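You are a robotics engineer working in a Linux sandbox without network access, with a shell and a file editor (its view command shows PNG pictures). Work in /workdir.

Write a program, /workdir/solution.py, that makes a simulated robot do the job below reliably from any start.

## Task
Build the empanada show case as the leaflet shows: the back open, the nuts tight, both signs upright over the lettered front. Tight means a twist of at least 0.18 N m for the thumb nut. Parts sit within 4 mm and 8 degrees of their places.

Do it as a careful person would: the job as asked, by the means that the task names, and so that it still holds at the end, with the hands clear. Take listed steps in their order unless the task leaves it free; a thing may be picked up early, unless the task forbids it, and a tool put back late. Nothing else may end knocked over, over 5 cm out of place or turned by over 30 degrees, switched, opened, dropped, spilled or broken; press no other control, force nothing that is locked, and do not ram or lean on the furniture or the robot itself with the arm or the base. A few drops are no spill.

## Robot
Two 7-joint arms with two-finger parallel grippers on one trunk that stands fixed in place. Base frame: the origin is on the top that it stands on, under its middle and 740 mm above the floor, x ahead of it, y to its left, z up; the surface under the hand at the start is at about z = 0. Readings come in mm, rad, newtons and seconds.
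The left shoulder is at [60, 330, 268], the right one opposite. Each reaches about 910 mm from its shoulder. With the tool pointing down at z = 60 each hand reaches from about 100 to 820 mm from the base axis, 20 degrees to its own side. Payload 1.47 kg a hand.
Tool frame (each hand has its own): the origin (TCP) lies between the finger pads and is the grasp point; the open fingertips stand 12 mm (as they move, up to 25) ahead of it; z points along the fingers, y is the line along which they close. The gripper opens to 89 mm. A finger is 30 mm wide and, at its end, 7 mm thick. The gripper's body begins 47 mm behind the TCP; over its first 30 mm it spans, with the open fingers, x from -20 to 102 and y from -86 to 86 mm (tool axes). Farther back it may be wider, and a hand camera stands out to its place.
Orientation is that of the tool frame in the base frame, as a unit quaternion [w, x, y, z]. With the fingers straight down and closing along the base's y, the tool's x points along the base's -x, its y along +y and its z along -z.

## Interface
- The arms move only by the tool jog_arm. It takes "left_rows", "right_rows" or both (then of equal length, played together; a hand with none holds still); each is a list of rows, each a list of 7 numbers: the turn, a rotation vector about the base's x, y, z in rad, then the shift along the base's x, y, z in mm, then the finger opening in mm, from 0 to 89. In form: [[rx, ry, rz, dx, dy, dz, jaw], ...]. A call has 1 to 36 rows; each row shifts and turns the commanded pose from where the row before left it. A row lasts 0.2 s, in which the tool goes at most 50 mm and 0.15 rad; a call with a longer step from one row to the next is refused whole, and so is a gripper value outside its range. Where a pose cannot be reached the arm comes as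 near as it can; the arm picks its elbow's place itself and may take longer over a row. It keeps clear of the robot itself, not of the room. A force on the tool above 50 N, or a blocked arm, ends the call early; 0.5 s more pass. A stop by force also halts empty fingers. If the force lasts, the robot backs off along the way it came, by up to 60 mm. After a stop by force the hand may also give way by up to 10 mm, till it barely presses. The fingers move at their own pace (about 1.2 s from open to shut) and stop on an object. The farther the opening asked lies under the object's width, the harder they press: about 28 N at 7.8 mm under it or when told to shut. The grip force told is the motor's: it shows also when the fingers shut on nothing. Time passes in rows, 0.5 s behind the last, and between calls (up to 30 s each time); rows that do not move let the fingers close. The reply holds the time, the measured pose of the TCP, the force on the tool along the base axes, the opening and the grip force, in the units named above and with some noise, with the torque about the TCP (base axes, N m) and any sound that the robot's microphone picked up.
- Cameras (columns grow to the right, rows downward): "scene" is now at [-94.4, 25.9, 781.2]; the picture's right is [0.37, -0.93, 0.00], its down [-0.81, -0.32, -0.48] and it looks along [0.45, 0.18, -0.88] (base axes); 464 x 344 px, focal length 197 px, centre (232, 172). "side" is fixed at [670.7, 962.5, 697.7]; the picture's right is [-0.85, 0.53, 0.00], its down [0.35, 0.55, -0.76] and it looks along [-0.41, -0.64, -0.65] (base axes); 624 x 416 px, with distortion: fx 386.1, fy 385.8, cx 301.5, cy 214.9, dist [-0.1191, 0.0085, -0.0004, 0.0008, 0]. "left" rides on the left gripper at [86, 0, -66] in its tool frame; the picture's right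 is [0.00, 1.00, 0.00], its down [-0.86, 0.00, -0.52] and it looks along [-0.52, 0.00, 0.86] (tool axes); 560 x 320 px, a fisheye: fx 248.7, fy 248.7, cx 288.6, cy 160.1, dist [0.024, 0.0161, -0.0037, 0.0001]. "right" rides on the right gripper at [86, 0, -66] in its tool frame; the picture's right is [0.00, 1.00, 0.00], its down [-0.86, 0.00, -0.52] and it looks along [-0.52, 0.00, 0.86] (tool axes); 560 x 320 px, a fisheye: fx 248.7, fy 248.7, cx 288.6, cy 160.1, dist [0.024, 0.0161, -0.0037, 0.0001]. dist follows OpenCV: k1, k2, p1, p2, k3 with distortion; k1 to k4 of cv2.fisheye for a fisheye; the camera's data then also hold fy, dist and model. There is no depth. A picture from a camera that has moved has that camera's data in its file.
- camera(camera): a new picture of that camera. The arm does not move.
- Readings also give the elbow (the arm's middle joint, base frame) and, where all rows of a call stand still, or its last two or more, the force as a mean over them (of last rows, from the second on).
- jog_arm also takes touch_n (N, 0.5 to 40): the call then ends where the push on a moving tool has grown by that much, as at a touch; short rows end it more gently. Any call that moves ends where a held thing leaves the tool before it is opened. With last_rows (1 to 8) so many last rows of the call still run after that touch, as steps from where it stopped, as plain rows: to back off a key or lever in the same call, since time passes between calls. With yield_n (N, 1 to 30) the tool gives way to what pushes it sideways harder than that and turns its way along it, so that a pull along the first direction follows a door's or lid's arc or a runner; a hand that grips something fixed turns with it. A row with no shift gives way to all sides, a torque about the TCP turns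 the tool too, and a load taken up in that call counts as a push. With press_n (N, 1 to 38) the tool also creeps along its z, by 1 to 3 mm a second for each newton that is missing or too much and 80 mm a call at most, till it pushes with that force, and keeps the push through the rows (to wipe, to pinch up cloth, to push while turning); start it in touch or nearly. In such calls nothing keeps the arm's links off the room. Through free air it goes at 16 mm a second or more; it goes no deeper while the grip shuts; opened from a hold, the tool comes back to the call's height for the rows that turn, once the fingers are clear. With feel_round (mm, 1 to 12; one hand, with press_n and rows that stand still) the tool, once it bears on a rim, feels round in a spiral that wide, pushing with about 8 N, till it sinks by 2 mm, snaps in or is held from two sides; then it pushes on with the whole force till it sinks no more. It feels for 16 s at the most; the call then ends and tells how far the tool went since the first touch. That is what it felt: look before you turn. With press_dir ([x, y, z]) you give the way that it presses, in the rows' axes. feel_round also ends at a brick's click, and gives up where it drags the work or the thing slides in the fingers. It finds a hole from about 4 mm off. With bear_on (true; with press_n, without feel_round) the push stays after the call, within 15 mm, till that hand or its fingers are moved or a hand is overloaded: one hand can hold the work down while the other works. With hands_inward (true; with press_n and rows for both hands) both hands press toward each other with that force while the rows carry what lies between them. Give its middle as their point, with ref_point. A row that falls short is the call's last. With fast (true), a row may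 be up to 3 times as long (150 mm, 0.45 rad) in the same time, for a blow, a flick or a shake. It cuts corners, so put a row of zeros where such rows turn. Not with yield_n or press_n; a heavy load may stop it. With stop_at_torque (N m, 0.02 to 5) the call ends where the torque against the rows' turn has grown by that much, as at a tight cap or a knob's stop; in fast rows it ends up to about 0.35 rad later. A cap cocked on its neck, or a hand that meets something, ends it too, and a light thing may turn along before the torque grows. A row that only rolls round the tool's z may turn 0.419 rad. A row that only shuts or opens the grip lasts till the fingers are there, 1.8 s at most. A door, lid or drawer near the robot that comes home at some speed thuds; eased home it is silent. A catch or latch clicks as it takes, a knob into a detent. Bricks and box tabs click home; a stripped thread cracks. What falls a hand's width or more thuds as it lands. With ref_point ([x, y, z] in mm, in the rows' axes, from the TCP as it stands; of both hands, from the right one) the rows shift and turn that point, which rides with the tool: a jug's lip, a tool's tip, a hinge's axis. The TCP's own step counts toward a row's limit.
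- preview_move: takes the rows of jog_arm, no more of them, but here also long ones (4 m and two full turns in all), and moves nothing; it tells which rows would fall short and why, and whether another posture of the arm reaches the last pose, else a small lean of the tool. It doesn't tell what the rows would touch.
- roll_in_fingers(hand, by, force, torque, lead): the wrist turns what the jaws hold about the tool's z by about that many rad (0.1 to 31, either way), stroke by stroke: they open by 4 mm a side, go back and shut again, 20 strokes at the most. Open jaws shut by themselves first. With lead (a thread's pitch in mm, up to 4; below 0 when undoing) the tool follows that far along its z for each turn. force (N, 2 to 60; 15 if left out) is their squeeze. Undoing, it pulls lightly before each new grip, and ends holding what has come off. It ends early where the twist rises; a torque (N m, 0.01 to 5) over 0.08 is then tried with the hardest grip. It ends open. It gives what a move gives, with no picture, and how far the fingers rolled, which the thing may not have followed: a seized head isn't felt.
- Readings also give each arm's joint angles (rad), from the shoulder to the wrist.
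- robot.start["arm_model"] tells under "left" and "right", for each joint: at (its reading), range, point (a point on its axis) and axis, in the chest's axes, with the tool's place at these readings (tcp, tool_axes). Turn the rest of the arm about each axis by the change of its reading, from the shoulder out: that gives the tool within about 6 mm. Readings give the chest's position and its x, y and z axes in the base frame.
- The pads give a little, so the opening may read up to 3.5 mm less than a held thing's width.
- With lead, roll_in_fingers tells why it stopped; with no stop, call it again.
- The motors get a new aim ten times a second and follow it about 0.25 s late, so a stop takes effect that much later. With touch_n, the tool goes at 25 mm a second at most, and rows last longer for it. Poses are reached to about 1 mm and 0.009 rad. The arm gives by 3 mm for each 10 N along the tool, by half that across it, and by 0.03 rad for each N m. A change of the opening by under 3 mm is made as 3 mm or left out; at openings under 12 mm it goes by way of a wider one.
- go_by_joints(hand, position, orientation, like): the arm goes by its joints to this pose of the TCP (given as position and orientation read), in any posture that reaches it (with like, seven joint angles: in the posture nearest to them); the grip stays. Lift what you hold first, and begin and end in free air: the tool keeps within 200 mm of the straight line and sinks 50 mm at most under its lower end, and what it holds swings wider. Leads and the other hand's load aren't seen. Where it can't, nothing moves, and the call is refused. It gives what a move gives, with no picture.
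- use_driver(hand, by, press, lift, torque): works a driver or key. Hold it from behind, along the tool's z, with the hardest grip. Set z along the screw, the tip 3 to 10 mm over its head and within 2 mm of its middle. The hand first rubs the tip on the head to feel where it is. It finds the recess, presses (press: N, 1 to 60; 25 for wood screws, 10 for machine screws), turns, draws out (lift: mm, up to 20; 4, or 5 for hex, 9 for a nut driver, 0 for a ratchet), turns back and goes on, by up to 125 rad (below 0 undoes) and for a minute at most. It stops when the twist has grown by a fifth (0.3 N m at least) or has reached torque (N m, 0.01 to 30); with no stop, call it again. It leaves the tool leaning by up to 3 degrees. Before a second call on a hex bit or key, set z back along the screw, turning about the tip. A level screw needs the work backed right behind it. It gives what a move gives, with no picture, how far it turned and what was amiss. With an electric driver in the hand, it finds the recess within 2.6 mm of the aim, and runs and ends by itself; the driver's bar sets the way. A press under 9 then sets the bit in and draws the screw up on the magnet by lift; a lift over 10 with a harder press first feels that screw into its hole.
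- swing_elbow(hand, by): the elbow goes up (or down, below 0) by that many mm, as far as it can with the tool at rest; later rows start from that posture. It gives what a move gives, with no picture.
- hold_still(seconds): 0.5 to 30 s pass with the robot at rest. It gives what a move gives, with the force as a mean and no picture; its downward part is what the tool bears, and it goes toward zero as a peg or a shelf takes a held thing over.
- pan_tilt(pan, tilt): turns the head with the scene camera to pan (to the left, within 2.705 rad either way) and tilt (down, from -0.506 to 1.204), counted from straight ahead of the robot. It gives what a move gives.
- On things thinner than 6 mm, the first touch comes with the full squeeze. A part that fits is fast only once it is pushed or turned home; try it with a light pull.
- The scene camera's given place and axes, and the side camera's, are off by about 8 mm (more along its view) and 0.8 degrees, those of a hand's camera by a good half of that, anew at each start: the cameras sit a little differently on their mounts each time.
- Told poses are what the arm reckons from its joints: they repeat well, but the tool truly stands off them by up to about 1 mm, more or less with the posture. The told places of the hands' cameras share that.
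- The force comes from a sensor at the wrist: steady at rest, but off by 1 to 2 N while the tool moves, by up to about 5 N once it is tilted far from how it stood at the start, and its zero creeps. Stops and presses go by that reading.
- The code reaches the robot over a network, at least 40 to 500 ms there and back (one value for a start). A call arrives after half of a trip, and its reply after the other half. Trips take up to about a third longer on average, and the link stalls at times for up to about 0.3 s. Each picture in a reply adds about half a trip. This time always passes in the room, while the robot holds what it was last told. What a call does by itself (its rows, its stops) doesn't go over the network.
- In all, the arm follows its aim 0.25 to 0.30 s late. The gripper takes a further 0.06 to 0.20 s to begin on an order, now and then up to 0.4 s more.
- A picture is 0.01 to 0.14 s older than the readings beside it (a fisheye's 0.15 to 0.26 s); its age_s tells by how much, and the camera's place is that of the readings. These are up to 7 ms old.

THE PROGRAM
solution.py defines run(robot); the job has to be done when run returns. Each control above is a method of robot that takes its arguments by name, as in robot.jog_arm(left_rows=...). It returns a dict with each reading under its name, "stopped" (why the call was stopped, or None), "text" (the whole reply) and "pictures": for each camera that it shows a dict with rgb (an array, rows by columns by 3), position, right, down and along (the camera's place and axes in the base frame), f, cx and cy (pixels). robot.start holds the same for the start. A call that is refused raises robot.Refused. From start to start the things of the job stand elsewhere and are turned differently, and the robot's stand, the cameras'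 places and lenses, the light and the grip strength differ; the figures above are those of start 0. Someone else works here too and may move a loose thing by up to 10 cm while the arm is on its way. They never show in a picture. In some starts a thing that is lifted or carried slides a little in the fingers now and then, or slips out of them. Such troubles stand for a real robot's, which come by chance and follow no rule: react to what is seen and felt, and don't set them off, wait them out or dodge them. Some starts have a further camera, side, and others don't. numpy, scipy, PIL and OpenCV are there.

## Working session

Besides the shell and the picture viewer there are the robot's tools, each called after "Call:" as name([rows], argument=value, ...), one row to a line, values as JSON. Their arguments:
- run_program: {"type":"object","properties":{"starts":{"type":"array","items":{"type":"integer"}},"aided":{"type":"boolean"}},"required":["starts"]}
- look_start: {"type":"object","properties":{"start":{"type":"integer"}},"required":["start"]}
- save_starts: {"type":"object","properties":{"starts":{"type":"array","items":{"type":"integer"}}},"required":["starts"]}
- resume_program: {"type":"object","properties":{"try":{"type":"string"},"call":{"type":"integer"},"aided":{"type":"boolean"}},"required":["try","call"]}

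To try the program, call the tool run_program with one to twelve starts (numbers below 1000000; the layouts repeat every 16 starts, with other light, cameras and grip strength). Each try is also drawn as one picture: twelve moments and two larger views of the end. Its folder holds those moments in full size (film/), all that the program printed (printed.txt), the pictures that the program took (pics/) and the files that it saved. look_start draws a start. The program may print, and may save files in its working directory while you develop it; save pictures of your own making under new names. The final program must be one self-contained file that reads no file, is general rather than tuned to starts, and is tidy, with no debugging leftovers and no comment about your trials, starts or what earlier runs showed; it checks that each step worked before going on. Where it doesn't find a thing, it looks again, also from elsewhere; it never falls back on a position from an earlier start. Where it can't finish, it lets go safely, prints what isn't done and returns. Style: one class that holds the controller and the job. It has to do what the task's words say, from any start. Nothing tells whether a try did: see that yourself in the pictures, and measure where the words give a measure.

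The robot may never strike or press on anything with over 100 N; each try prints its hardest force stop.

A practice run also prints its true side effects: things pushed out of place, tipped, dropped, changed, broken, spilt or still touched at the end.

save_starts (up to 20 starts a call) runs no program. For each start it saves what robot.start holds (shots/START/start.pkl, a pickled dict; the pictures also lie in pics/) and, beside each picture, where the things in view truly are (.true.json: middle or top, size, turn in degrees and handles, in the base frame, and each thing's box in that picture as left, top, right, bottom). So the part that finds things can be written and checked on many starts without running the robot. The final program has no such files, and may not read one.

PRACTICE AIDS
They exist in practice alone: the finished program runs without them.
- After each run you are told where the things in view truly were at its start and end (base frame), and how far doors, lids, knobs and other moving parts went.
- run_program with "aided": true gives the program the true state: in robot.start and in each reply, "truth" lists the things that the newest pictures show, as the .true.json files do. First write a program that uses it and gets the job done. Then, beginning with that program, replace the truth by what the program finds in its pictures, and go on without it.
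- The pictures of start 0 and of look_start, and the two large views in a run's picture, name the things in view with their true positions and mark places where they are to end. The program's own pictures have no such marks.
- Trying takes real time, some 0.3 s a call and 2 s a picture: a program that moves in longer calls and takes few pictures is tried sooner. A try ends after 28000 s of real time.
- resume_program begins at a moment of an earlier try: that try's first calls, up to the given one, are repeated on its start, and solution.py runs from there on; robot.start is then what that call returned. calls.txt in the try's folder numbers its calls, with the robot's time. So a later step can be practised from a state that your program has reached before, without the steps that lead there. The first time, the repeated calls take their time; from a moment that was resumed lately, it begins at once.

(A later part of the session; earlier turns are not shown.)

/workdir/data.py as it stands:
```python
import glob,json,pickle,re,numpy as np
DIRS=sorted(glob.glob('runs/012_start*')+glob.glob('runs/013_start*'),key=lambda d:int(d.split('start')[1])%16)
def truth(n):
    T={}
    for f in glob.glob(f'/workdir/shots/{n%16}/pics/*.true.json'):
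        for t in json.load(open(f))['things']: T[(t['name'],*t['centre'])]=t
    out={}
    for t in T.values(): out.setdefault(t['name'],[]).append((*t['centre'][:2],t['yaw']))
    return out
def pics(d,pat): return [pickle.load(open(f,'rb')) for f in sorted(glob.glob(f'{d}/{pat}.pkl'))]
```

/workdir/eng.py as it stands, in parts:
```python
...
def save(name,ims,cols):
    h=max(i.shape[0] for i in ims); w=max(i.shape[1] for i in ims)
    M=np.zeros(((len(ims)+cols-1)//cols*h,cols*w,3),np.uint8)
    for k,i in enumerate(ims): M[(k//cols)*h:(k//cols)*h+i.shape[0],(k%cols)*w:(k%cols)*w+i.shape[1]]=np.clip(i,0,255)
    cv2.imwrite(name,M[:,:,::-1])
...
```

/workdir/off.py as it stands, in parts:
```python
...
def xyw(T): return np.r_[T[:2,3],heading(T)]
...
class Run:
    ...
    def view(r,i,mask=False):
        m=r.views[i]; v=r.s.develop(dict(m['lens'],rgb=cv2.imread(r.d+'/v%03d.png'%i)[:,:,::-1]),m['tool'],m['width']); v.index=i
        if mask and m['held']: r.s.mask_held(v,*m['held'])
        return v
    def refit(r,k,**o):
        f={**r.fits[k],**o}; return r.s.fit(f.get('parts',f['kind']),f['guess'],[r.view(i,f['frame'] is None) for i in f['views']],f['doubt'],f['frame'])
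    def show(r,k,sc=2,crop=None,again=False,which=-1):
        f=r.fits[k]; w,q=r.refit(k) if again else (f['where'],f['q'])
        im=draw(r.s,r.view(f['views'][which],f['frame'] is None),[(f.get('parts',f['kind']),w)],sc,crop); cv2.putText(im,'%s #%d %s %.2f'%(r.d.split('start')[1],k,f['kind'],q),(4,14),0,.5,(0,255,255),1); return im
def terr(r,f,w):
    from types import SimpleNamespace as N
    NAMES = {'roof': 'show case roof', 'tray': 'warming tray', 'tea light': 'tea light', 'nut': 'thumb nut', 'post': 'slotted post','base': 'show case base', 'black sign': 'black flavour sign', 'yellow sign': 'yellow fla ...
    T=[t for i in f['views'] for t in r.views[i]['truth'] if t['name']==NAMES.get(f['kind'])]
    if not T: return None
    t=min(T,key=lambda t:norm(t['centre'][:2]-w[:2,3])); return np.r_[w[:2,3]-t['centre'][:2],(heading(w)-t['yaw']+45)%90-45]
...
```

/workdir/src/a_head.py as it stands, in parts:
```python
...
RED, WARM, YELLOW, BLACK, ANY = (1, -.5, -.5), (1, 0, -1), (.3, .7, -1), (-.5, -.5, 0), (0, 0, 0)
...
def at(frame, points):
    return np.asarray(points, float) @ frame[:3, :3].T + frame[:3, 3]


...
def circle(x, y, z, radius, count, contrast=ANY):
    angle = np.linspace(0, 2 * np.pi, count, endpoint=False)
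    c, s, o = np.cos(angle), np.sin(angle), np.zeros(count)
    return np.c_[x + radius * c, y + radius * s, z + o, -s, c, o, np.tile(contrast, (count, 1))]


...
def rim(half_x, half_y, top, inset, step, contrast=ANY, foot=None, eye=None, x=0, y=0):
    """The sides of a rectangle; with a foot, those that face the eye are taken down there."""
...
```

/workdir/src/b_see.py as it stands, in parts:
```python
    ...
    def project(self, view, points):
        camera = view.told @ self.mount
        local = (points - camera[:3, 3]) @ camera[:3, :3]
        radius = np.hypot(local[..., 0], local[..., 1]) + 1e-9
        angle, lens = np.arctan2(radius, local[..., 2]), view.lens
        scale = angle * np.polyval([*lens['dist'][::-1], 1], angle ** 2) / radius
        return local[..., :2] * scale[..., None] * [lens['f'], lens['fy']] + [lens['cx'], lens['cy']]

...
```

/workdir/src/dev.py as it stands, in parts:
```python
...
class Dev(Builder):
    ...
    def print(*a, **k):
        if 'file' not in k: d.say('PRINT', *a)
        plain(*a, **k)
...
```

View /workdir/v/a.png

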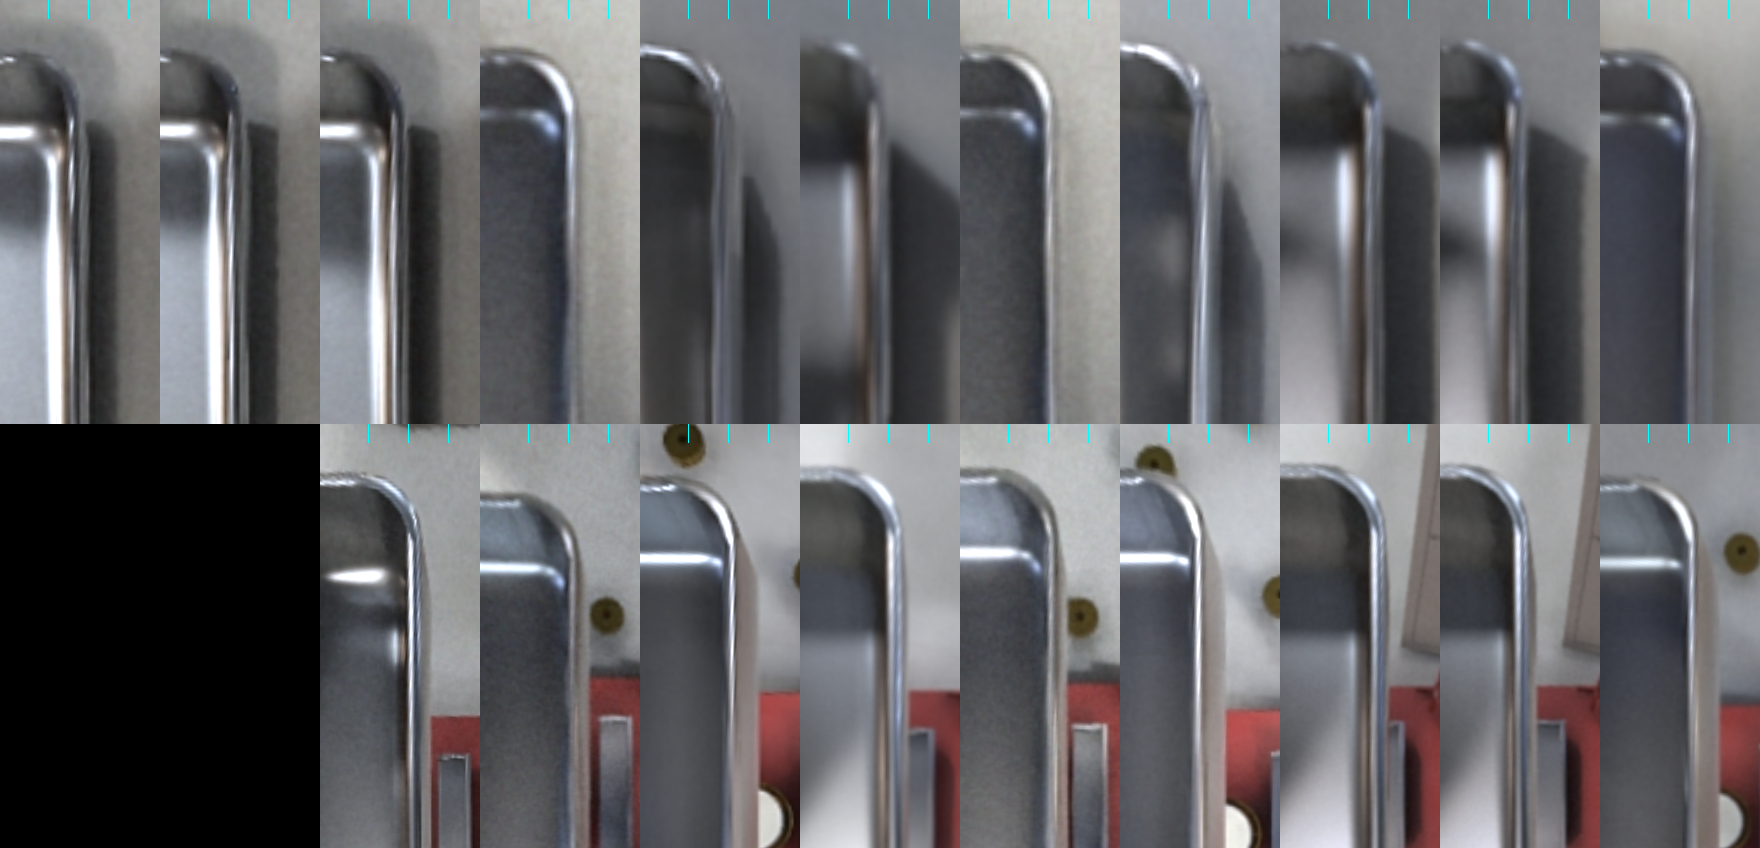

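```bash
cd /workdir; cat > t.py <<'E'
from off import *
import off
R=[Run(d[5:]) for d in sorted(glob.glob('runs/01[456]*'))]
old=off.outline
P=dict(x=73.7,y=41.2,z=20,r=5)
def outline2(kind,eye):
    if kind!='tray': return old(kind,eye)
    e=rim(P['x'],P['y'],P['z'],8,5,BLACK)
    inward=np.cross([0,0,1],e[:,3:6]); a=((eye-e[:,:3])*inward).sum(1)/eye[2]
    c=circle(0,0,P['z'],P['r'],48,BLACK); c=c[np.arange(48)%12>0]; c[:,:2]+=np.sign(c[:,:2])*[P['x']-P['r'],P['y']-P['r']]
    return np.vstack([e[a>0.05],c])
for name,fn,p in (('a',outline2,dict(x=73.7,y=41.2,z=20,r=5)),('b',outline2,dict(x=73.5,y=41,z=19.5,r=5)),('c',outline2,dict(x=73.5,y=41,z=20,r=6)),('d',outline2,dict(x=73.5,y=41,z=19.5,r=6.5))):
    off.outline=fn; P.update(p); rows=[]; held=[]; h2=[]
    for r in R:
        for k,f in enumerate(r.fits):
            if f['kind']=='tray' and f['guess'][2,3]<50 and f['frame'] is None:
                w,q=r.refit(k); e=terr(r,f,w)
                if e is None or norm(e[:2])>15: continue
                v=r.views[f['views'][0]]
                rows.append(np.r_[v['tool'][2,3] if len(f['views'])==1 else 999,q,e[:2]@v['tool'][:2,:2],e[2]])
            if f['kind']=='tray' and f['frame'] is not None:
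                v=r.views[f['views'][0]]; t=[t for t in v['truth'] if 'tray' in t['name']]
                if t and t[0]['tilt']<2:
                    w,q=r.refit(k); held.append([q,at(w,[0,0,10])[2]-t[0]['centre'][2]])
                    w,q=r.refit(k,doubt=(4,0,10,0,0,0)); h2.append([q,*(at(w,[0,0,10])-t[0]['centre'])@v['tool'][:3,:3]])
    rows=np.array(rows); held=np.array(held); h2=np.array(h2)
    for n,m in (('survey',rows[:,0]>900),('high',(rows[:,0]>200)&(rows[:,0]<900)),('low',rows[:,0]<200)):
        print(name,n,m.sum(),'q',rows[m,1].mean().round(2),rows[m,1].min().round(2),'mean',rows[m,2:].mean(0),'sd',rows[m,2:].std(0),'max',abs(rows[m,2:]).max(0))
    print(name,'held',len(held),held.mean(0),held.std(0),abs(held).max(0))
    print(name,'held xz',len(h2),h2.mean(0),h2.std(0),abs(h2).max(0),h2[:,0].min())
E
python3 t.py
```

```text
a survey 30 q 0.87 0.77 mean [ 0.   -0.54 -0.07] sd [0.79 0.72 0.27] max [2.28 1.91 0.62]
a high 13 q 0.81 0.74 mean [ 0.26 -0.07 -0.21] sd [0.54 1.07 0.41] max [1.57 2.21 0.95]
a low 13 q 0.75 0.61 mean [-0.21  0.23 -0.12] sd [0.99 0.64 0.31] max [1.84 1.54 0.58]
a held 22 [0.62 0.07] [0.1  1.15] [0.8 3.5]
a held xz 22 [ 0.69 -1.56 -0.12  0.17] [0.12 1.51 0.31 0.66] [0.89 6.75 0.81 1.59] 0.49122807017543857
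b survey 30 q 0.91 0.84 mean [-0.04 -0.22 -0.08] sd [0.77 0.77 0.24] max [2.27 1.67 0.56]
b high 13 q 0.91 0.83 mean [ 0.   -0.19 -0.2 ] sd [0.55 1.01 0.33] max [1.15 2.19 0.68]
b low 13 q 0.83 0.75 mean [-1.25  0.1   0.07] sd [0.56 0.69 0.36] max [2.3  1.45 0.82]
b held 22 [0.65 0.6 ] [0.12 0.73] [0.91 2.01]
b held xz 22 [ 0.71 -1.31 -0.12 -0.61] [0.12 1.4  0.31 0.75] [0.89 6.46 0.81 2.1 ] 0.49122807017543857
c survey 30 q 0.94 0.86 mean [ 0.01 -0.32 -0.11] sd [0.78 0.79 0.24] max [2.22 1.84 0.5 ]
c high 13 q 0.96 0.9 mean [ 0.18 -0.22 -0.17] sd [0.55 1.   0.31] max [0.94 2.21 0.62]
c low 13 q 0.86 0.76 mean [-0.67  0.17 -0.01] sd [0.82 0.7  0.37] max [1.86 1.42 0.82]
c held 22 [0.65 0.37] [0.14 1.05] [0.95 3.63]
c held xz 22 [ 0.73 -0.78 -0.12 -0.13] [0.14 0.73 0.31 0.74] [0.94 1.96 0.81 1.68] 0.5164835164835165
d survey 30 q 0.95 0.88 mean [ 0.   -0.13 -0.13] sd [0.77 0.8  0.22] max [2.22 1.67 0.46]
d high 13 q 0.99 0.95 mean [ 0.13 -0.25 -0.16] sd [0.62 1.01 0.31] max [0.95 2.21 0.64]
d low 13 q 0.87 0.78 mean [-0.82  0.18 -0.05] sd [0.66 0.73 0.31] max [2.31 1.45 0.59]
d held 22 [0.66 0.91] [0.14 0.8 ] [0.92 2.48]
d held xz 22 [ 0.75 -0.53 -0.12 -0.7 ] [0.13 0.83 0.31 0.7 ] [0.98 1.78 0.81 2.32] 0.532258064516129
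```

```bash
cd /workdir; for d in runs/01[456]*; do echo "$d carries $(grep -c -E "^ *[0-9.]+ +jog_ 4 +\[" $d/log.txt) steps $(grep -c ===== $d/log.txt)"; ./lg $d/log.txt | grep -E -i "left the fingers|thud|leaves|no longer|TILTED" | cut -c1-220; done; echo; for d in runs/01[456]*; do echo -n "$d: "; grep "truth in hand" $d/log.txt | sed -E 's/.*\[ *([-0-9.]+) +([-0-9.]+) +([-0-9.]+) *\].*/\3/' | tr '\n' ' '; echo; done
```

```text
runs/014_start0 carries 5 steps 3
 184.0 PRINT tray: the tray left the fingers
 254.5 11 [419.1 7.5 314.2] tw-63 w 76.0 F [0.3 -0.1 -0.2] T [0.02,0.05,-0.01] heard: thud stop 5: the held thing left the tool
 254.5 PRINT tray: the tray left the fingers
runs/014_start1 carries 3 steps 3
runs/014_start2 carries 5 steps 5
runs/014_start3 carries 3 steps 3
runs/015_start1 carries 14 steps 5
runs/015_start11 carries 6 steps 4
runs/015_start2 carries 11 steps 5
 254.1 PRINT post: the post left the fingers
runs/015_start4 carries 14 steps 5
runs/015_start5 carries 11 steps 5
runs/015_start6 carries 9 steps 5
runs/016_start33 carries 42 steps 14
 818.8 7 [259.7 152.4 277. ] tw-138 w 16.8 F [0.8 -0.6 0. ] T [0.09,0.07,0.02] heard: thud stop 7: the held thing left the tool
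 818.8 PRINT nut: the nut left the fingers
 902.1 PRINT nut: the nut left the fingers
runs/016_start34 carries 11 steps 6
runs/016_start36 carries 38 steps 17
runs/016_start37 carries 40 steps 17
runs/016_start38 carries 48 steps 17
2149.8 PRINT TILTED black flavour sign [316.0,267.0,183.0] case [-49.1 -53.7 183. ] 14 [155.0,211.0]
runs/016_start43 carries 36 steps 15

runs/014_start0: 0.3 -0. -0.2 -0.2 5.1 5.6 
runs/014_start1: 0.2 0.4 0.1 1. 7.3 7.1 
runs/014_start2: -0.6 -0.3 0.3 -0.4 0.2 0.5 2.5 2. 
runs/014_start3: 0.1 0.1 -0. -0.6 0.6 
runs/015_start1: -0.3 -0.2 11.3 -0.4 -0. 
runs/015_start11: -0.3 -0.2 
runs/015_start2: -0.4 -0.9 -0.7 
runs/015_start4: -0.4 -0.3 0.9 0.3 0.1 
runs/015_start5: -0.3 -0.3 -0.7 
runs/015_start6: -1.1 -0.5 -0.5 
runs/016_start33: -0.1 0.3 -0.5 -0.6 6.8 -0.2 -1.5 -0.7 -0.6 -0.6 0. 6. 4.1 0.2 -0.5 0.2 0.1 -0.6 -0.7 -0.3 -0.4 -0.4 -0.3 2.6 2.2 -0. -0.1 0.5 0.4 0.1 -0. 0.3 0.3 -0. 286.5 181.6 0.2 -0.1 -0.4 -0.4 0.3 0.2 -0.2 
runs/016_start34: 0.7 -0. -0.1 0.2 1.2 -1. -0.9 -0.1 -1.1 0.3 
runs/016_start36: 0.1 2.1 0.5 0.6 1. -1.4 -0.7 -1. 1.4 1.1 1.4 2.4 0.5 -0.2 0. 0.1 -0.3 -0.6 0.3 0.5 0.2 0.7 1. 1. 1. 285.6 180.6 -0.4 -0.1 -0.5 -0.7 132. 26.6 0.5 0.2 0.6 0.9 -0.8 -0.7 3.7 3.5 4.2 3.8 -0.7 -0.4 -0.8 -1. -0.7 -0.4 -0.9 -0.9 
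runs/016_start37: -0.5 0.1 -0.4 -0.2 1.1 0.8 -0.2 -0.3 -0.2 0.3 0.9 0.8 0.2 0.4 0.2 0.8 -0.1 0.4 -0.2 -0. 0.1 1.1 0.2 0.7 0.8 0.9 0.9 286.4 180.9 -0.1 0.4 0.3 129.2 23.6 7.8 9.7 -0. -0. 0.4 0.3 -0.7 -8.1 -0.5 -0.7 -0.6 
runs/016_start38: -0.1 0.7 0.5 0.6 0.6 0.1 -0.5 -0.6 -0.5 -0.4 -0.5 0.3 0.1 0.6 -0.3 0.7 0.3 0.5 0.1 0.1 0.3 -0.3 1. 0.3 0.4 0.6 0.8 0.2 0.3 0.8 0.5 0.5 0.3 -0.2 0.5 -0.4 0.5 -0.1 0.3 -0.5 1. 0.6 0.7 0.7 286.9 181.8 165.9 166. 0.1 0. 132. 27.7 14. 12.9 0.2 0.8 -0.4 -0.6 -0.4 -0.7 -9.9 -0.9 -6.7 -6.4 -12.6 -12.6 -0.6 -6.4 -6.6 -12.4 
runs/016_start43: 0.5 3.8 0.1 1.6 2.4 -0.1 -0.2 1. -0.5 -0.5 0.1 0. 0.3 0.2 -0.1 -0.1 0.3 0.1 4.9 0.4 1. 1.2 1.7 1.7 286.4 180.3 165.4 0.8 1. 1.3 132.3 27.1 0.9 
```

```bash
cd /workdir; ./lg runs/016_start38/log.txt | sed -n '/===== black/,$p' | grep -v "go_b" | head -24 | cut -c1-190; ./lg runs/016_start33/log.txt | awk '$1>795 && $1<822' | cut -c1-220;  ./lg runs/015_start2/log.txt | awk '$1>228 && $1<256' | cut -c1-220; ./lg runs/014_start0/log.txt | awk '$1>170 && $1<186' | cut -c1-220
```

```text
2020.8 ===== black sign [-42. -52.]
2025.8 fit#412 black sign v168 q0.54 [182.8 59.4] d [1.1 -0.8 0.2] vs truth [0.8 -1.6] 0.7 z8 tilt 0
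2028.2 6 [183.1 59.8 91.8] tw-18 w 24.4 F [-0.8 -0.5 0.5] T [0.08,-0.08,0.02]
2029.5 fit#413 black sign v169 q0.49 [184.4 47.5] d [12. 0.2 0.5] vs truth [2.4 -13.5] 1.2 z8 tilt 0
2031.2 1 [184.3 47. 91.7] tw-16 w 24.4 F [-0.8 -0.2 0.3] T [0.04,-0.08,0.02]
2033.6 8 t5 [184.4 47.6 53.6] tw-16 w 24.4 F [-0.9 -0.3 0.5] T [0.06,-0.09,0.02]
2035.2 1 [184.3 47.7 53.5] tw-16 w 6.0 F [-0.7 -0.2 0.4] T [0.05,-0.06,0.02]
2036.9 4 [184.5 47.7 75.5] tw-16 w 6.0 F [-0.9 -0.5 0.1] T [0.07,-0.1,0.01]
2038.9 6 [184.7 47.7 314.5] tw-16 w 6.0 F [-0.7 -0.6 0.3] T [0.1,-0.06,0.01]
2041.8 10 [318.9 261. 313.4] case[-42.1 -51.9] tw-66 w 6.0 F [-0.9 -0.4 0.2] T [0.06,-0.1,0.02]
2043.3 truth in hand [-11.7 1.2 -0.4] tilt 0
2043.3 fit#414 black sign v170 q0.27 [319. 260.8] d [2.8] HELD 
2043.3 fit#415 base v170 q0.67 [376.4 228. ] d [-0.5 -0.3 -0.3] vs truth [1.4 3. ] -0.3 z0 tilt 0
2045.2 3 [318.9 261.2 223.6] case[-41.5 -51.8] tw-66 w 6.0 F [-0.8 -0.4 0.5] T [0.06,-0.08,0.03]
2046.5 truth in hand [-11.9 0.9 -0.7] tilt 0
2046.5 fit#416 black sign v171 q0.50 [318.7 261.5] d [3.3] HELD 
2046.5 fit#417 base v171 q0.44 [375.7 227.4] d [0.5 -0.8 0.4] vs truth [0.7 2.4] 0.1 z0 tilt 0
2048.0 1 [317.3 260.4 233.1] case[-41.8 -52.5] tw-66 w 6.0 F [-0.9 -0.2 0.4] T [0.02,-0.1,0.01]
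2050.7 8 t3 [318.2 260.3 211.3] case[-41.6 -51.6] tw-66 w 6.0 F [-0.9 -0.5 1.3] T [0.09,-0.06,0.03] stop 8: TOUCH
2052.3 5 t6 [318.4 260.1 211.3] case[-41.3 -51.4] tw-66 w 6.0 F [-1.1 -0.7 1.2] T [0.1,-0.06,0.03] stop 4: TOUCH
2053.6 truth in hand [-12.1 0.5 -9.9] tilt 0
2053.6 fit#418 black sign v172 q0.61 [318.4 260.3] d [-0.7] HELD 
2055.5 1 [318.4 260.1 211.3] case[-41.3 -51.4] tw-66 w 24.0 F [-0.9 -0.4 0.3] T [0.07,-0.1,0.02]
2056.9 3 [317.6 260.5 241.6] case[-41.9 -52.2] tw-66 w 24.0 F [-0.6 -0.5 0.3] T [0.09,-0.05,0.02]
 798.1 roll {'by': 3,'torque': 0.27,'lead': 1.0} [347.6 90.9 187.3] case[100.2 -62.3] tw-23 w 38.9 F [1. -0.2 -0.2] T [0.02,0.11,0.01] fingers rolled: 3.002 strokes: 2
 799.1 1 [347.6 90.9 187.2] case[100.2 -62.3] tw-23 w 46.0 F [0.9 -0.3 -0.2] T [0.05,0.09,0.0]
 800.4 3 [347.9 90.5 217.3] case[100.7 -62.1] tw-23 w 46.0 F [1. -0.6 -0.4] T [0.08,0.11,0.02]
 801.6 3 [347.2 89.7 315.4] case[101.4 -62.8] tw-23 w 46.0 F [1.1 -0.4 -0.3] T [0.06,0.13,0.02]
 802.7 fit#174 base v93 q0.82 [406.7 193.7] d [-0.7 -0.2 -0.1] vs truth [-1.3 -0.3] -0.4 z0 tilt 0
 802.7 fit#175 nut v93 q0.55 [346.6 91.6] d [-1.6 -1. ] vs truth [186.6 -199.4] 0.0 z0 tilt 0
 802.7 ===== nut [102. 62.]
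 806.4 go_b [259.1 152.3 314.8] tw-138 w 46.0 F [0.9 -0.5 -0.5] T [0.07,0.1,0.02]
 807.6 fit#176 nut v94 q0.88 [258.5 152.3] d [-0.5 -0.2] vs truth [98.5 -138.7] 0.0 z0 tilt 0
 809.8 7 [257.8 152.4 53.5] tw-138 w 46.0 F [0.9 -0.3 -0.2] T [0.05,0.12,0.02]
 810.9 fit#177 nut v95 q0.83 [259.6 152.6] d [1.1 0.3] vs truth [99.6 -138.4] 0.0 z0 tilt 0
 811.9 1 [259.2 152.3 53.4] tw-138 w 46.0 F [0.9 -0.3 0. ] T [0.06,0.09,0.01]
 813.5 5 t5 [259.6 152.5 28.8] tw-138 w 46.0 F [0.9 -0.4 0. ] T [0.07,0.09,0.01]
 815.5 1 [259.5 152.6 28.7] tw-138 w 25.5 F [0.9 -0.3 0.1] T [0.06,0.1,0.02]
 816.9 4 [259. 152.9 50.5] tw-138 w 25.5 F [1. -0.3 -0.5] T [0.05,0.12,0.0]
 818.8 7 [259.7 152.4 277. ] tw-138 w 16.8 F [0.8 -0.6 0. ] T [0.09,0.07,0.02] heard: thud stop 7: the held thing left the tool
 818.8 PRINT nut: the nut left the fingers
 820.2 1 [259.6 152.4 276.8] tw-138 w 46.0 F [0.9 -0.4 -0.1] T [0.06,0.08,0.03]
 821.1 1 [259.4 152.8 314.9] tw-138 w 46.0 F [0.9 -0.3 -0.2] T [0.07,0.1,0.01]
 229.4 3 [440.9 343. 161.6] case[-101.2 61.3] tw94 w 41.6 F [0.4 -0.2 -0.1] T [0.02,0.07,0.03]
 231.0 4 [440.9 343.2 314.9] case[-101.4 61.3] tw94 w 41.6 F [0.3 -0.2 -0.3] T [0.02,0.05,0.02]
 232.2 fit#60 base v22 q0.70 [389.6 235.9] d [0.2 -0.5 -0.1] vs truth [-0.4 0.9] -0.3 z0 tilt 0
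 232.2 fit#61 post v22 q0.86 [440.2 344.3] d [-0.9 -1. -0.1] vs truth [-0.8 1.3] 0.6 z27 tilt 0
 232.2 ===== post [-102. -62.]
 234.9 go_b [180.7 -188.3 314.5] tw73 w 41.6 F [-0.1 -0.4 -0.4] T [0.04,0.01,0.03]
 236.4 fit#62 post v23 q0.97 [182.3 -187.9] d [-0.1 -0.4 1.2] vs truth [1.3 1.1] 1.2 z8 tilt 0
 238.5 4 [183.2 -188.1 168.3] tw75 w 41.6 F [0.2 -0.4 0.2] T [0.04,0.05,0.02]
 239.7 fit#63 post v24 q0.94 [181.8 -188.5] d [-0.6 0.5 0.1] vs truth [0.8 0.5] 1.4 z8 tilt 0
 241.2 1 [181.5 -187.9 167.7] tw75 w 41.6 F [0.1 -0.2 -0.5] T [0.03,0.02,0.02]
 244.3 12 t5 [181.8 -188.3 112.1] tw75 w 41.6 F [0.3 -0.2 -0.5] T [0.03,0.06,0.03]
 245.9 1 [181.8 -188.3 112.3] tw75 w 24.0 F [0.1 -0.1 0. ] T [-0.02,0.01,0.02]
 247.5 4 [182. -188.1 134.5] tw75 w 24.0 F [0.4 -0.4 -1.7] T [0.06,0.07,0.03]
 249.5 5 [182.1 -187.7 314.2] tw75 w 24.0 F [0.5 -0.1 -1.2] T [0.01,0.08,0.02]
 254.1 20 [324.5 322. 314.5] case[-92.1 -56.3] tw95 w 14.4 F [0.5 -0.2 0.1] T [0.04,0.08,0.02] stop 19: the held thing left the tool
 254.1 PRINT post: the post left the fingers
 255.8 1 [324.4 322.1 314.4] case[-92.2 -56.4] tw95 w 41.6 F [0.5 0. 0.1] T [0.0,0.08,0.03]
 170.6 fit#55 base v20 q1.00 [399.9 195.3] d [-6.5 0.9 -0.2] vs truth [-0.1 0.3] -0.0 z0 tilt 0
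 170.6 fit#56 tea light v20 q0.88 [398.2 166.9] d [0.5 -0.1] vs truth [0.2 -0.1] 0.0 z27 tilt 0
 170.6 ===== tray [0. 0.]
 172.5 go_b [389.1 -112.7 314.4] tw-59 w 58.4 F [-0.8 -0.3 0.2] T [0.01,-0.08,0.0]
 173.8 fit#57 tray v21 q0.93 [391.9 -110.9] d [1.3 -1.3 -0.3] vs truth [0.9 -0.9] -0.3 z0 tilt 0
 176.1 7 [392.1 -110.5 60.2] tw-59 w 88.8 F [-0.3 0.2 -0.2] T [-0.03,-0.04,0.0] 
 177.4 fit#58 tray v22 q0.73 [389.7 -110.6] d [-0.6 2.1 0.1] vs truth [-1.3 -0.6] -0.2 z0 tilt 0
 178.5 1 [388.9 -110.4 59.9] tw-59 w 88.8 F [0.1 -0.1 0. ] T [0.0,0.01,0.0] 
 180.9 9 t5 [389. -110.5 17.7] tw-59 w 88.8 F [-0.2 -0.1 -0.2] T [0.01,-0.02,0.01] 
 182.2 1 [389.5 -110.8 18.5] tw-59 w 84.8 F [0.4 -0.3 0.7] T [-0.14,0.05,0.03] 
 184.0 4 [389.3 -111.3 40. ] tw-59 w 76.0 F [-0.1 -0.3 -0.2] T [0.03,-0.02,0.0] stop 4: the held thing left the tool
 184.0 PRINT tray: the tray left the fingers
 185.2 1 [389.3 -111.3 39.9] tw-59 w 88.8 F [0. -0.4 -0.2] T [0.04,-0.01,0.0] 
```

```bash
cd /workdir; cat > t.py <<'E'
from off import *
R=[Run(d[5:]) for d in sorted(glob.glob('runs/016*'))]
ims=[]
for r in R:
    for k,f in enumerate(r.fits):
        if f['kind'].endswith('sign') and len(f['views'])==1 and f['frame'] is None and f['guess'][2,3]<50:
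            print(r.d[-2:],k,f['kind'],round(r.views[f['views'][0]]['tool'][2,3]),round(f['q'],2),terr(r,f,f['where']))
            if r.d[-2:] in ('38','37') and len(ims)<12: ims.append(r.show(k,3,420))
save('v/a.png',ims,4)
E
python3 t.py
```

```text
36 200 black sign 315 0.69 [-0.49 -0.62  2.08]
36 201 black sign 92 0.85 [0.04 0.37 0.27]
36 246 black sign 315 0.96 [-0.46  0.03  0.03]
36 247 black sign 92 0.83 [-0.25  0.54 -0.32]
36 256 yellow sign 315 1.0 [-0.09  0.14  0.09]
36 257 yellow sign 92 0.9 [0.23 0.67 0.26]
37 350 black sign 315 0.6 [ 1.08 -0.71  1.56]
37 351 black sign 92 0.68 [ 0.27 -0.4   1.23]
37 358 yellow sign 315 0.99 [ 0.3  -0.73  0.16]
37 359 yellow sign 92 0.99 [-0.12 -0.32  0.85]
38 412 black sign 315 0.54 [ 0.76 -1.57  0.73]
38 413 black sign 92 0.49 [  2.38 -13.46   1.23]
38 421 yellow sign 315 1.0 [ 2.15 -0.72  0.21]
38 422 yellow sign 92 1.0 [ 0.92 -0.14 -0.15]
38 466 yellow sign 314 1.0 [ 1.86 -0.37  0.32]
38 467 yellow sign 92 1.0 [0.58 0.19 0.03]
```

View /workdir/v/a.png

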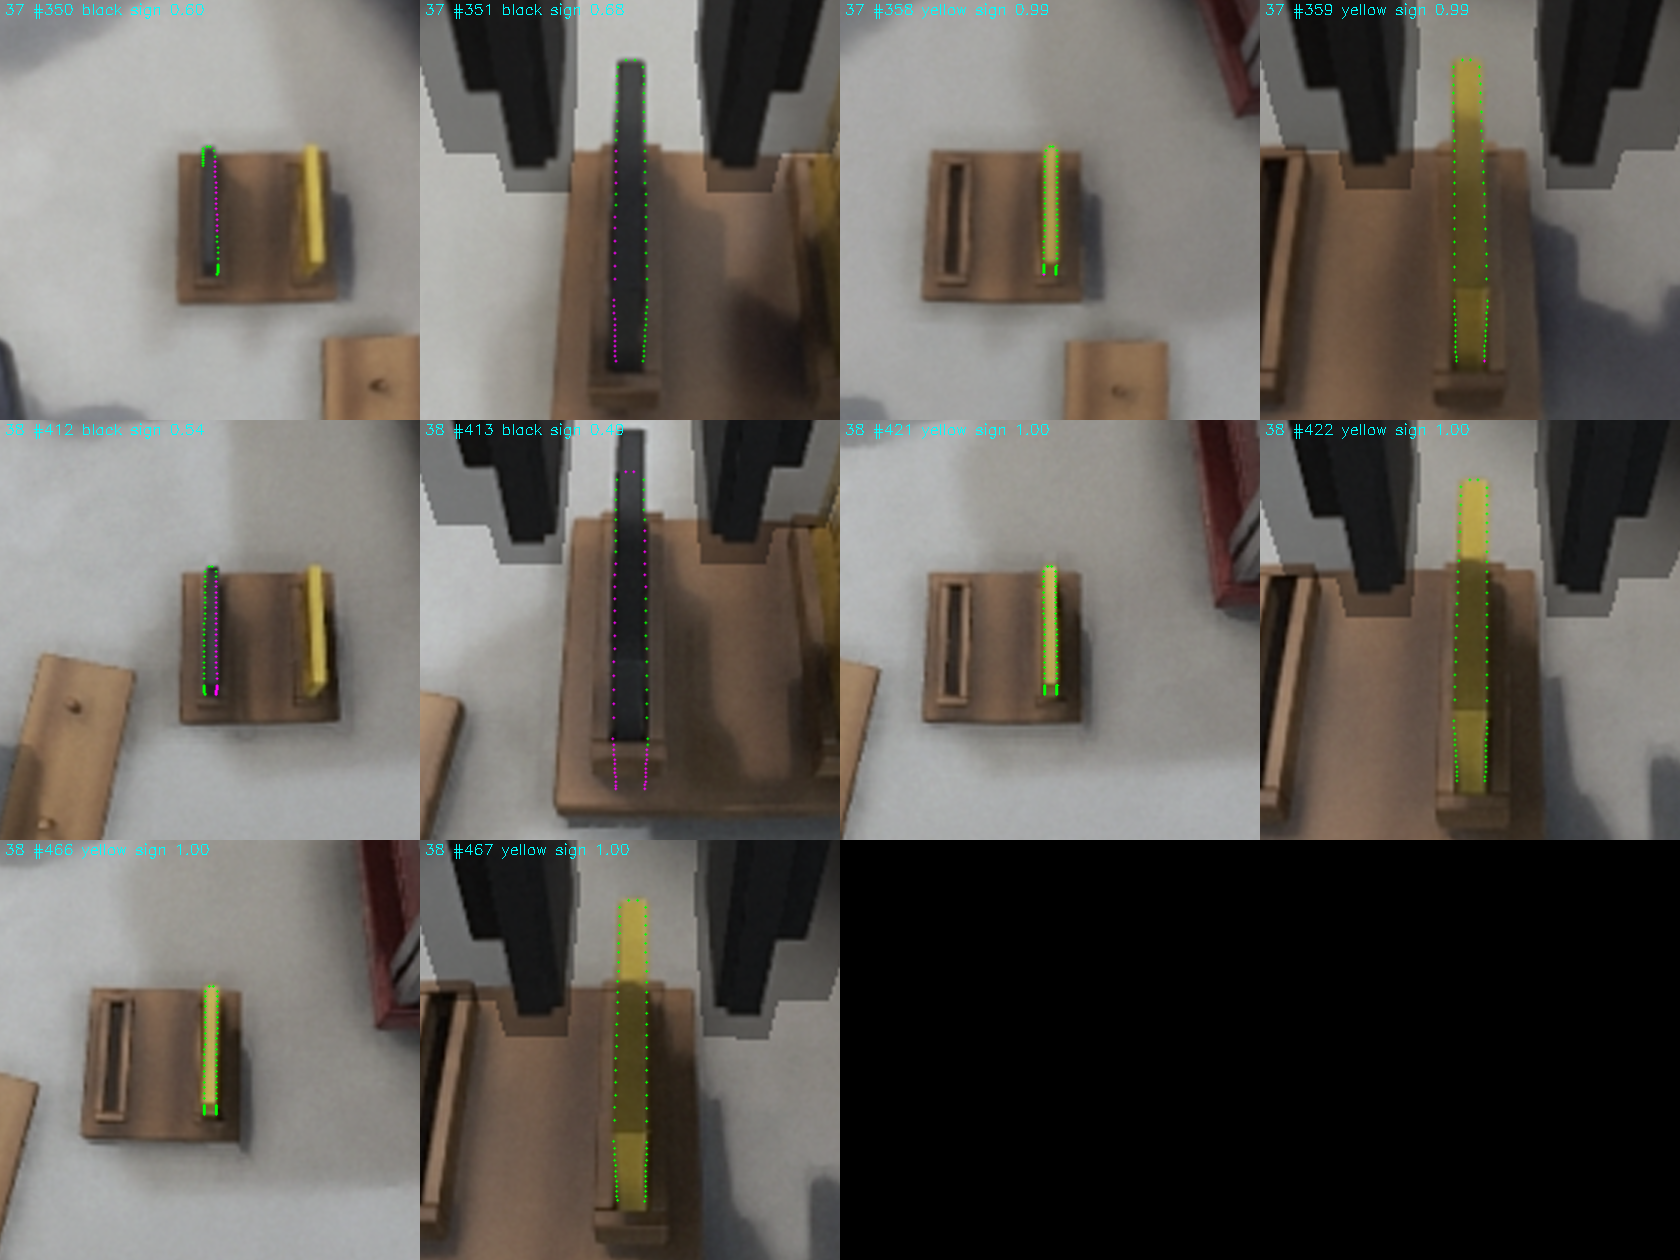

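```bash
cd /workdir; for n in 33 36 37 38 43; do grep -h -A0 "roll {" runs/016_start$n/log.txt | sed -E 's/  */ /g; s/left joints allow[^]]*\]//' | cut -c1-330; done | head -24; ./lg runs/016_start37/log.txt | sed -n '/===== nut/,$p' | head -42 | cut -c1-200; ./lg runs/016_start37/log.txt | sed -n '/===== black/,$p' | cut -c1-220 | grep -E "TOUCH|feel|truth"
```

```text
 907.1 ===== nut [102. -62.]
 913.4 go_b [255.9 164. 315. ] tw-140 w 45.6 F [-0.7 -0.2 0. ] T [0.02,-0.1,0.02]
 914.6 fit#307 nut v108 q0.92 [255. 163.5] d [-0.6 -0.4] vs truth [-24. -171.5] 0.0 z0 tilt 0
 916.9 7 [254.6 163.3 53.9] tw-140 w 45.6 F [-0.5 -0.7 0.4] T [0.1,-0.07,0.01]
 918.0 fit#308 nut v109 q0.86 [255.6 164.1] d [0.6 0.6] vs truth [-23.4 -170.9] 0.0 z0 tilt 0
 919.1 1 [255.8 164.3 53.4] tw-140 w 45.6 F [-0.6 -0.3 0.2] T [0.04,-0.09,0.02]
 920.7 5 t5 [255.6 164. 28.4] tw-140 w 45.6 F [-0.5 -0.7 -0.1] T [0.09,-0.06,0.02]
 922.2 1 [255.5 164.1 28.5] tw-140 w 26.1 F [-0.5 -0.4 -0.1] T [0.08,-0.05,0.02]
 923.6 4 [255.6 164.4 51. ] tw-140 w 26.1 F [-0.7 -0.4 -0.6] T [0.08,-0.1,0.01]
 925.7 7 [254.8 164.5 315.2] tw-140 w 26.1 F [-0.5 -0.3 -0.6] T [0.04,-0.06,0.02]
 928.5 9 [346.2 105.2 315.5] case[102.1 -61.4] tw-100 w 26.1 F [-0.7 -0.4 -0.4] T [0.07,-0.09,0.01]
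 929.8 truth in hand [-102.4 216.2 286.4] tilt 0
 929.8 fit#309 nut v110 q0.58 [345.9 105.3] d [-6.2] HELD 
 929.8 fit#310 base v110 q0.76 [413.5 204.3] d [-0.6 0.2 0. ] vs truth [0.5 0.3] -0.2 z0 tilt 0
 931.3 3 [346.2 105.5 210.4] case[102.4 -61.7] tw-100 w 26.1 F [-0.7 -0.2 -0.5] T [0.01,-0.09,0.01]
 932.4 truth in hand [-102. 215.9 180.9] tilt 0
 932.4 fit#311 nut v111 q0.63 [346. 105.8] d [-6.2] HELD 
 932.4 fit#312 base v111 q0.59 [413. 204.2] d [0.1 -0.5 -0.1] vs truth [0. 0.2] -0.4 z0 tilt 0
 933.6 1 [346. 105.8 209.7] case[102.2 -61.2] tw-100 w 26.1 F [-0.6 -0.4 -0.4] T [0.06,-0.08,0.02]
 936.1 9 t3 [345.4 105.2 189.7] case[102.8 -61.7] tw-100 w 26.1 F [-0.2 -0.4 0.7] T [0.07,-0.06,0.01] stop 9: TOUCH
 941.8 16 [345.1 105.6 189.3] case[102.4 -62.1] tw165 w 26.1 F [-0.9 -0.5 0.1] T [0.04,-0.1,0.03]
 946.6 15 {'stop_at_torque': 0.06} [345.3 105.6 188.3] case[102.4 -61.9] tw-165 w 26.1 F [-1.1 -3.6 0.2] T [0.05,-0.08,0.04]
 952.2 19 [345.1 106. 188. ] case[102. -62.1] tw165 w 26.1 F [-2. -0.7 1.2] T [0.03,-0.09,0.0]
 957.1 15 {'stop_at_torque': 0.06} [345.8 104.9 188.1] case[103.1 -61.3] tw-165 w 25.4 F [1.6 -4.1 0.2] T [-0.04,-0.13,0.04]
 962.8 19 [344.8 106.3 186.7] case[101.7 -62.4] tw165 w 25.4 F [-1.5 -0.5 0.2] T [0.02,-0.02,0.03]
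 966.4 15 {'stop_at_torque': 0.06} [345. 105.8 186.4] case[102.2 -62.2] tw-165 w 25.4 F [-1.1 -4.3 0.2] T [-0.01,-0.09,0.03]
 971.9 19 [344.8 106.3 186.4] case[101.7 -62.4] tw165 w 25.4 F [-2.3 -0.7 0.2] T [0.03,-0.08,0.02]
 977.1 15 {'stop_at_torque': 0.06} [344.9 105.6 186. ] case[102.4 -62.3] tw-166 w 25.4 F [-1.6 -3.4 -0.1] T [-0.05,-0.06,0.03]
 982.8 19 [344.9 105.9 185. ] case[102.1 -62.3] tw165 w 25.4 F [-3. -1.4 0.5] T [0.01,-0.07,0.02]
 987.3 15 {'stop_at_torque': 0.06} [344.9 105.6 184.5] case[102.4 -62.3] tw-165 w 25.4 F [-0.1 -4.5 -0.3] T [0.02,-0.15,0.04]
 992.9 19 [345.1 105.7 184.6] case[102.3 -62.1] tw165 w 25.4 F [-2.3 -1.5 0.2] T [-0.01,-0.07,0.01]
 999.0 15 {'stop_at_torque': 0.06} [345.2 105.5 183.6] case[102.5 -61.9] tw-165 w 25.4 F [-1. -4.2 0. ] T [0.0,-0.11,0.05]
1004.4 19 [344.7 106.2 183.1] case[101.8 -62.5] tw165 w 25.4 F [-2.8 0.6 0.3] T [0.07,-0.1,0.03]
1008.0 15 {'stop_at_torque': 0.06} [345.1 105.8 182.9] case[102.2 -62.1] tw-32 w 25.4 F [-0.9 0.4 0.5] T [0.08,-0.12,0.0] stop 10: the torque grew by the amount asked
1021.7 roll {'by': 3,'torque': 0.27,'lead': 1.0} [343.7 106.2 182.9] case[101.9 -63.5] tw-2 w 37.8 F [-1.8 -1.8 -1.5] T [-0.04,-0.06,0.04] fingers rolled: 0.471 strokes: 2 stopped: the twist at the wr
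1022.8 1 [343.1 105.8 183.1] case[102.3 -64.1] tw-2 w 46.0 F [-2.6 -2.2 -1.5] T [-0.05,-0.05,0.06]
1024.0 3 [343.7 106.8 213.5] case[101.3 -63.5] tw-2 w 46.0 F [-0.8 -0.3 0. ] T [0.05,-0.12,0.01]
1025.2 3 [342.9 107.3 315.3] case[100.9 -64.3] tw-2 w 46.0 F [-0.8 -0.3 -0.3] T [0.05,-0.11,0.01]
1026.4 fit#313 base v112 q0.84 [413. 205.1] d [-0.9 -0.1 -0.1] vs truth [0. 1.1] -0.5 z0 tilt 0
1026.4 fit#314 nut v112 q0.63 [344.1 106.3] d [0.8 -0.8] vs truth [65.1 -228.7] 0.0 z0 tilt 0
1026.4 ===== nut [102. 62.]
1038.4 go_b [234.8 499.3 315.5] tw-119 w 46.0 F [-1.1 -0.3 -0.1] T [0.04,-0.14,0.1]
1458.2 fit#350 black sign v139 q0.60 [166.1 69.3] d [0.6 0.6 1.3] vs truth [1.1 -0.7] 1.6 z8 tilt 0
1461.4 fit#351 black sign v140 q0.68 [165.3 69.6] d [-0.1 -0.9 -0.3] vs truth [0.3 -0.4] 1.2 z8 tilt 0
1473.4 truth in hand [0.8 0. -0.7] tilt 0
1473.4 fit#353 base v141 q0.66 [411.4 204.9] d [-0.5 -0.5 0.1] vs truth [0.4 1.9] -0.4 z0 tilt 0
1476.0 truth in hand [-0.1 -0.1 -8.1] tilt 0
1476.0 fit#355 base v142 q0.53 [411. 206.1] d [-1.2 -0.5 0.1] vs truth [0. 3.1] -0.3 z0 tilt 0
1480.7 3 t6 [361.7 250.8 210.8] case[-41.8 -51.8] tw-79 w 5.9 F [-1.2 -0.9 0.6] T [0.14,-0.11,0.03] stop 3: TOUCH
1485.3 fit#356 base v143 q0.59 [411.4 205.2] d [0.8 0.5 -0.3] vs truth [0.4 2.2] -0.6 z0 tilt 0
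1485.3 fit#357 black sign v143 q0.74 [362.1 250.3] d [0.1 -0.1 -0.6] vs truth [1.1 2.3] -0.2 z155 tilt 12
1489.1 fit#358 yellow sign v144 q0.99 [211.3 57.3] d [0.9 0.1 -0.6] vs truth [0.3 -0.7] 0.2 z8 tilt 0
1492.3 fit#359 yellow sign v145 q0.99 [210.9 57.7] d [-0.3 -0.5 0.7] vs truth [-0.1 -0.3] 0.8 z8 tilt 0
1504.7 truth in hand [0.3 0.1 -0.5] tilt 0
1504.7 fit#361 base v146 q0.65 [411.4 204.6] d [0.6 0. -0.2] vs truth [0.4 1.6] -0.8 z0 tilt 0
1507.4 truth in hand [0.3 0.3 -0.7] tilt 0
1507.4 fit#363 base v147 q0.55 [410.6 204.4] d [0.2 -0.8 0.2] vs truth [-0.4 1.4] -0.6 z0 tilt 0
1510.5 8 t3 [356.3 165.7 210.2] case[42.1 -51.7] tw-65 w 5.9 F [-0.4 -1. -1. ] T [0.04,-0.16,0.04] stop 7: TOUCH
1511.7 truth in hand [0.8 0.3 -0.6] tilt 0
1515.1 4 t6 [356.4 165.5 200.8] case[42.3 -51.6] tw-65 w 5.9 F [-0.9 -0.2 0.7] T [0.06,-0.12,0.02] stop 4: TOUCH
1520.0 fit#365 base v149 q0.55 [412. 204.5] d [-0.2 1.4 -0.3] vs truth [1. 1.5] -1.0 z0 tilt 0
1520.0 fit#366 yellow sign v149 q0.83 [357.9 167.1] d [-0.9 0.5 4. ] vs truth [1.9 2.1] 4.1 z155 tilt 0
```

```bash
cd /workdir; cat > t.py <<'E'
from off import *
r=Run('016_start36'); s=r.s
k=[k for k,f in enumerate(r.fits) if f['kind']=='post rack' and f['q']>0.7][0]; T=r.fits[k]['where']; print(r.fits[k]['q'],xyw(T))
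ims=[]
for i in (119,120,121,122):
    v=r.view(i); sc=4; im=cv2.resize(np.clip(v.rgb*1.2,0,255).astype(np.uint8),None,fx=sc,fy=sc,interpolation=cv2.INTER_CUBIC)
    for x in (-90,-30,30,90):
        for z in (8,18,28,38):
            u=s.project(v,at(T,[[x,0,z]]))[0]; cv2.circle(im,tuple(int(a) for a in (u+.5)*sc),1,(0,255,0),-1)
    c=(s.project(v,at(T,[[0,0,10]]))[0]+.5)*sc
    ims.append(cv2.getRectSubPix(im,(640,640),tuple(map(float,c))))
save('v/a.png',ims,2)
E
python3 t.py
```

```text
Traceback (most recent call last):
  File "/workdir/t.py", line 3, in <module>
    k=[k for k,f in enumerate(r.fits) if f['kind']=='post rack' and f['q']>0.7][0]; T=r.fits[k]['where']; print(r.fits[k]['q'],xyw(T))
      ~~~~~~~~~~~~~~~~~~~~~~~~~~~~~~~~~~~~~~~~~~~~~~~~~~~~~~~~~~~~~~~~~~~~~~~~~^^^
IndexError: list index out of range
```

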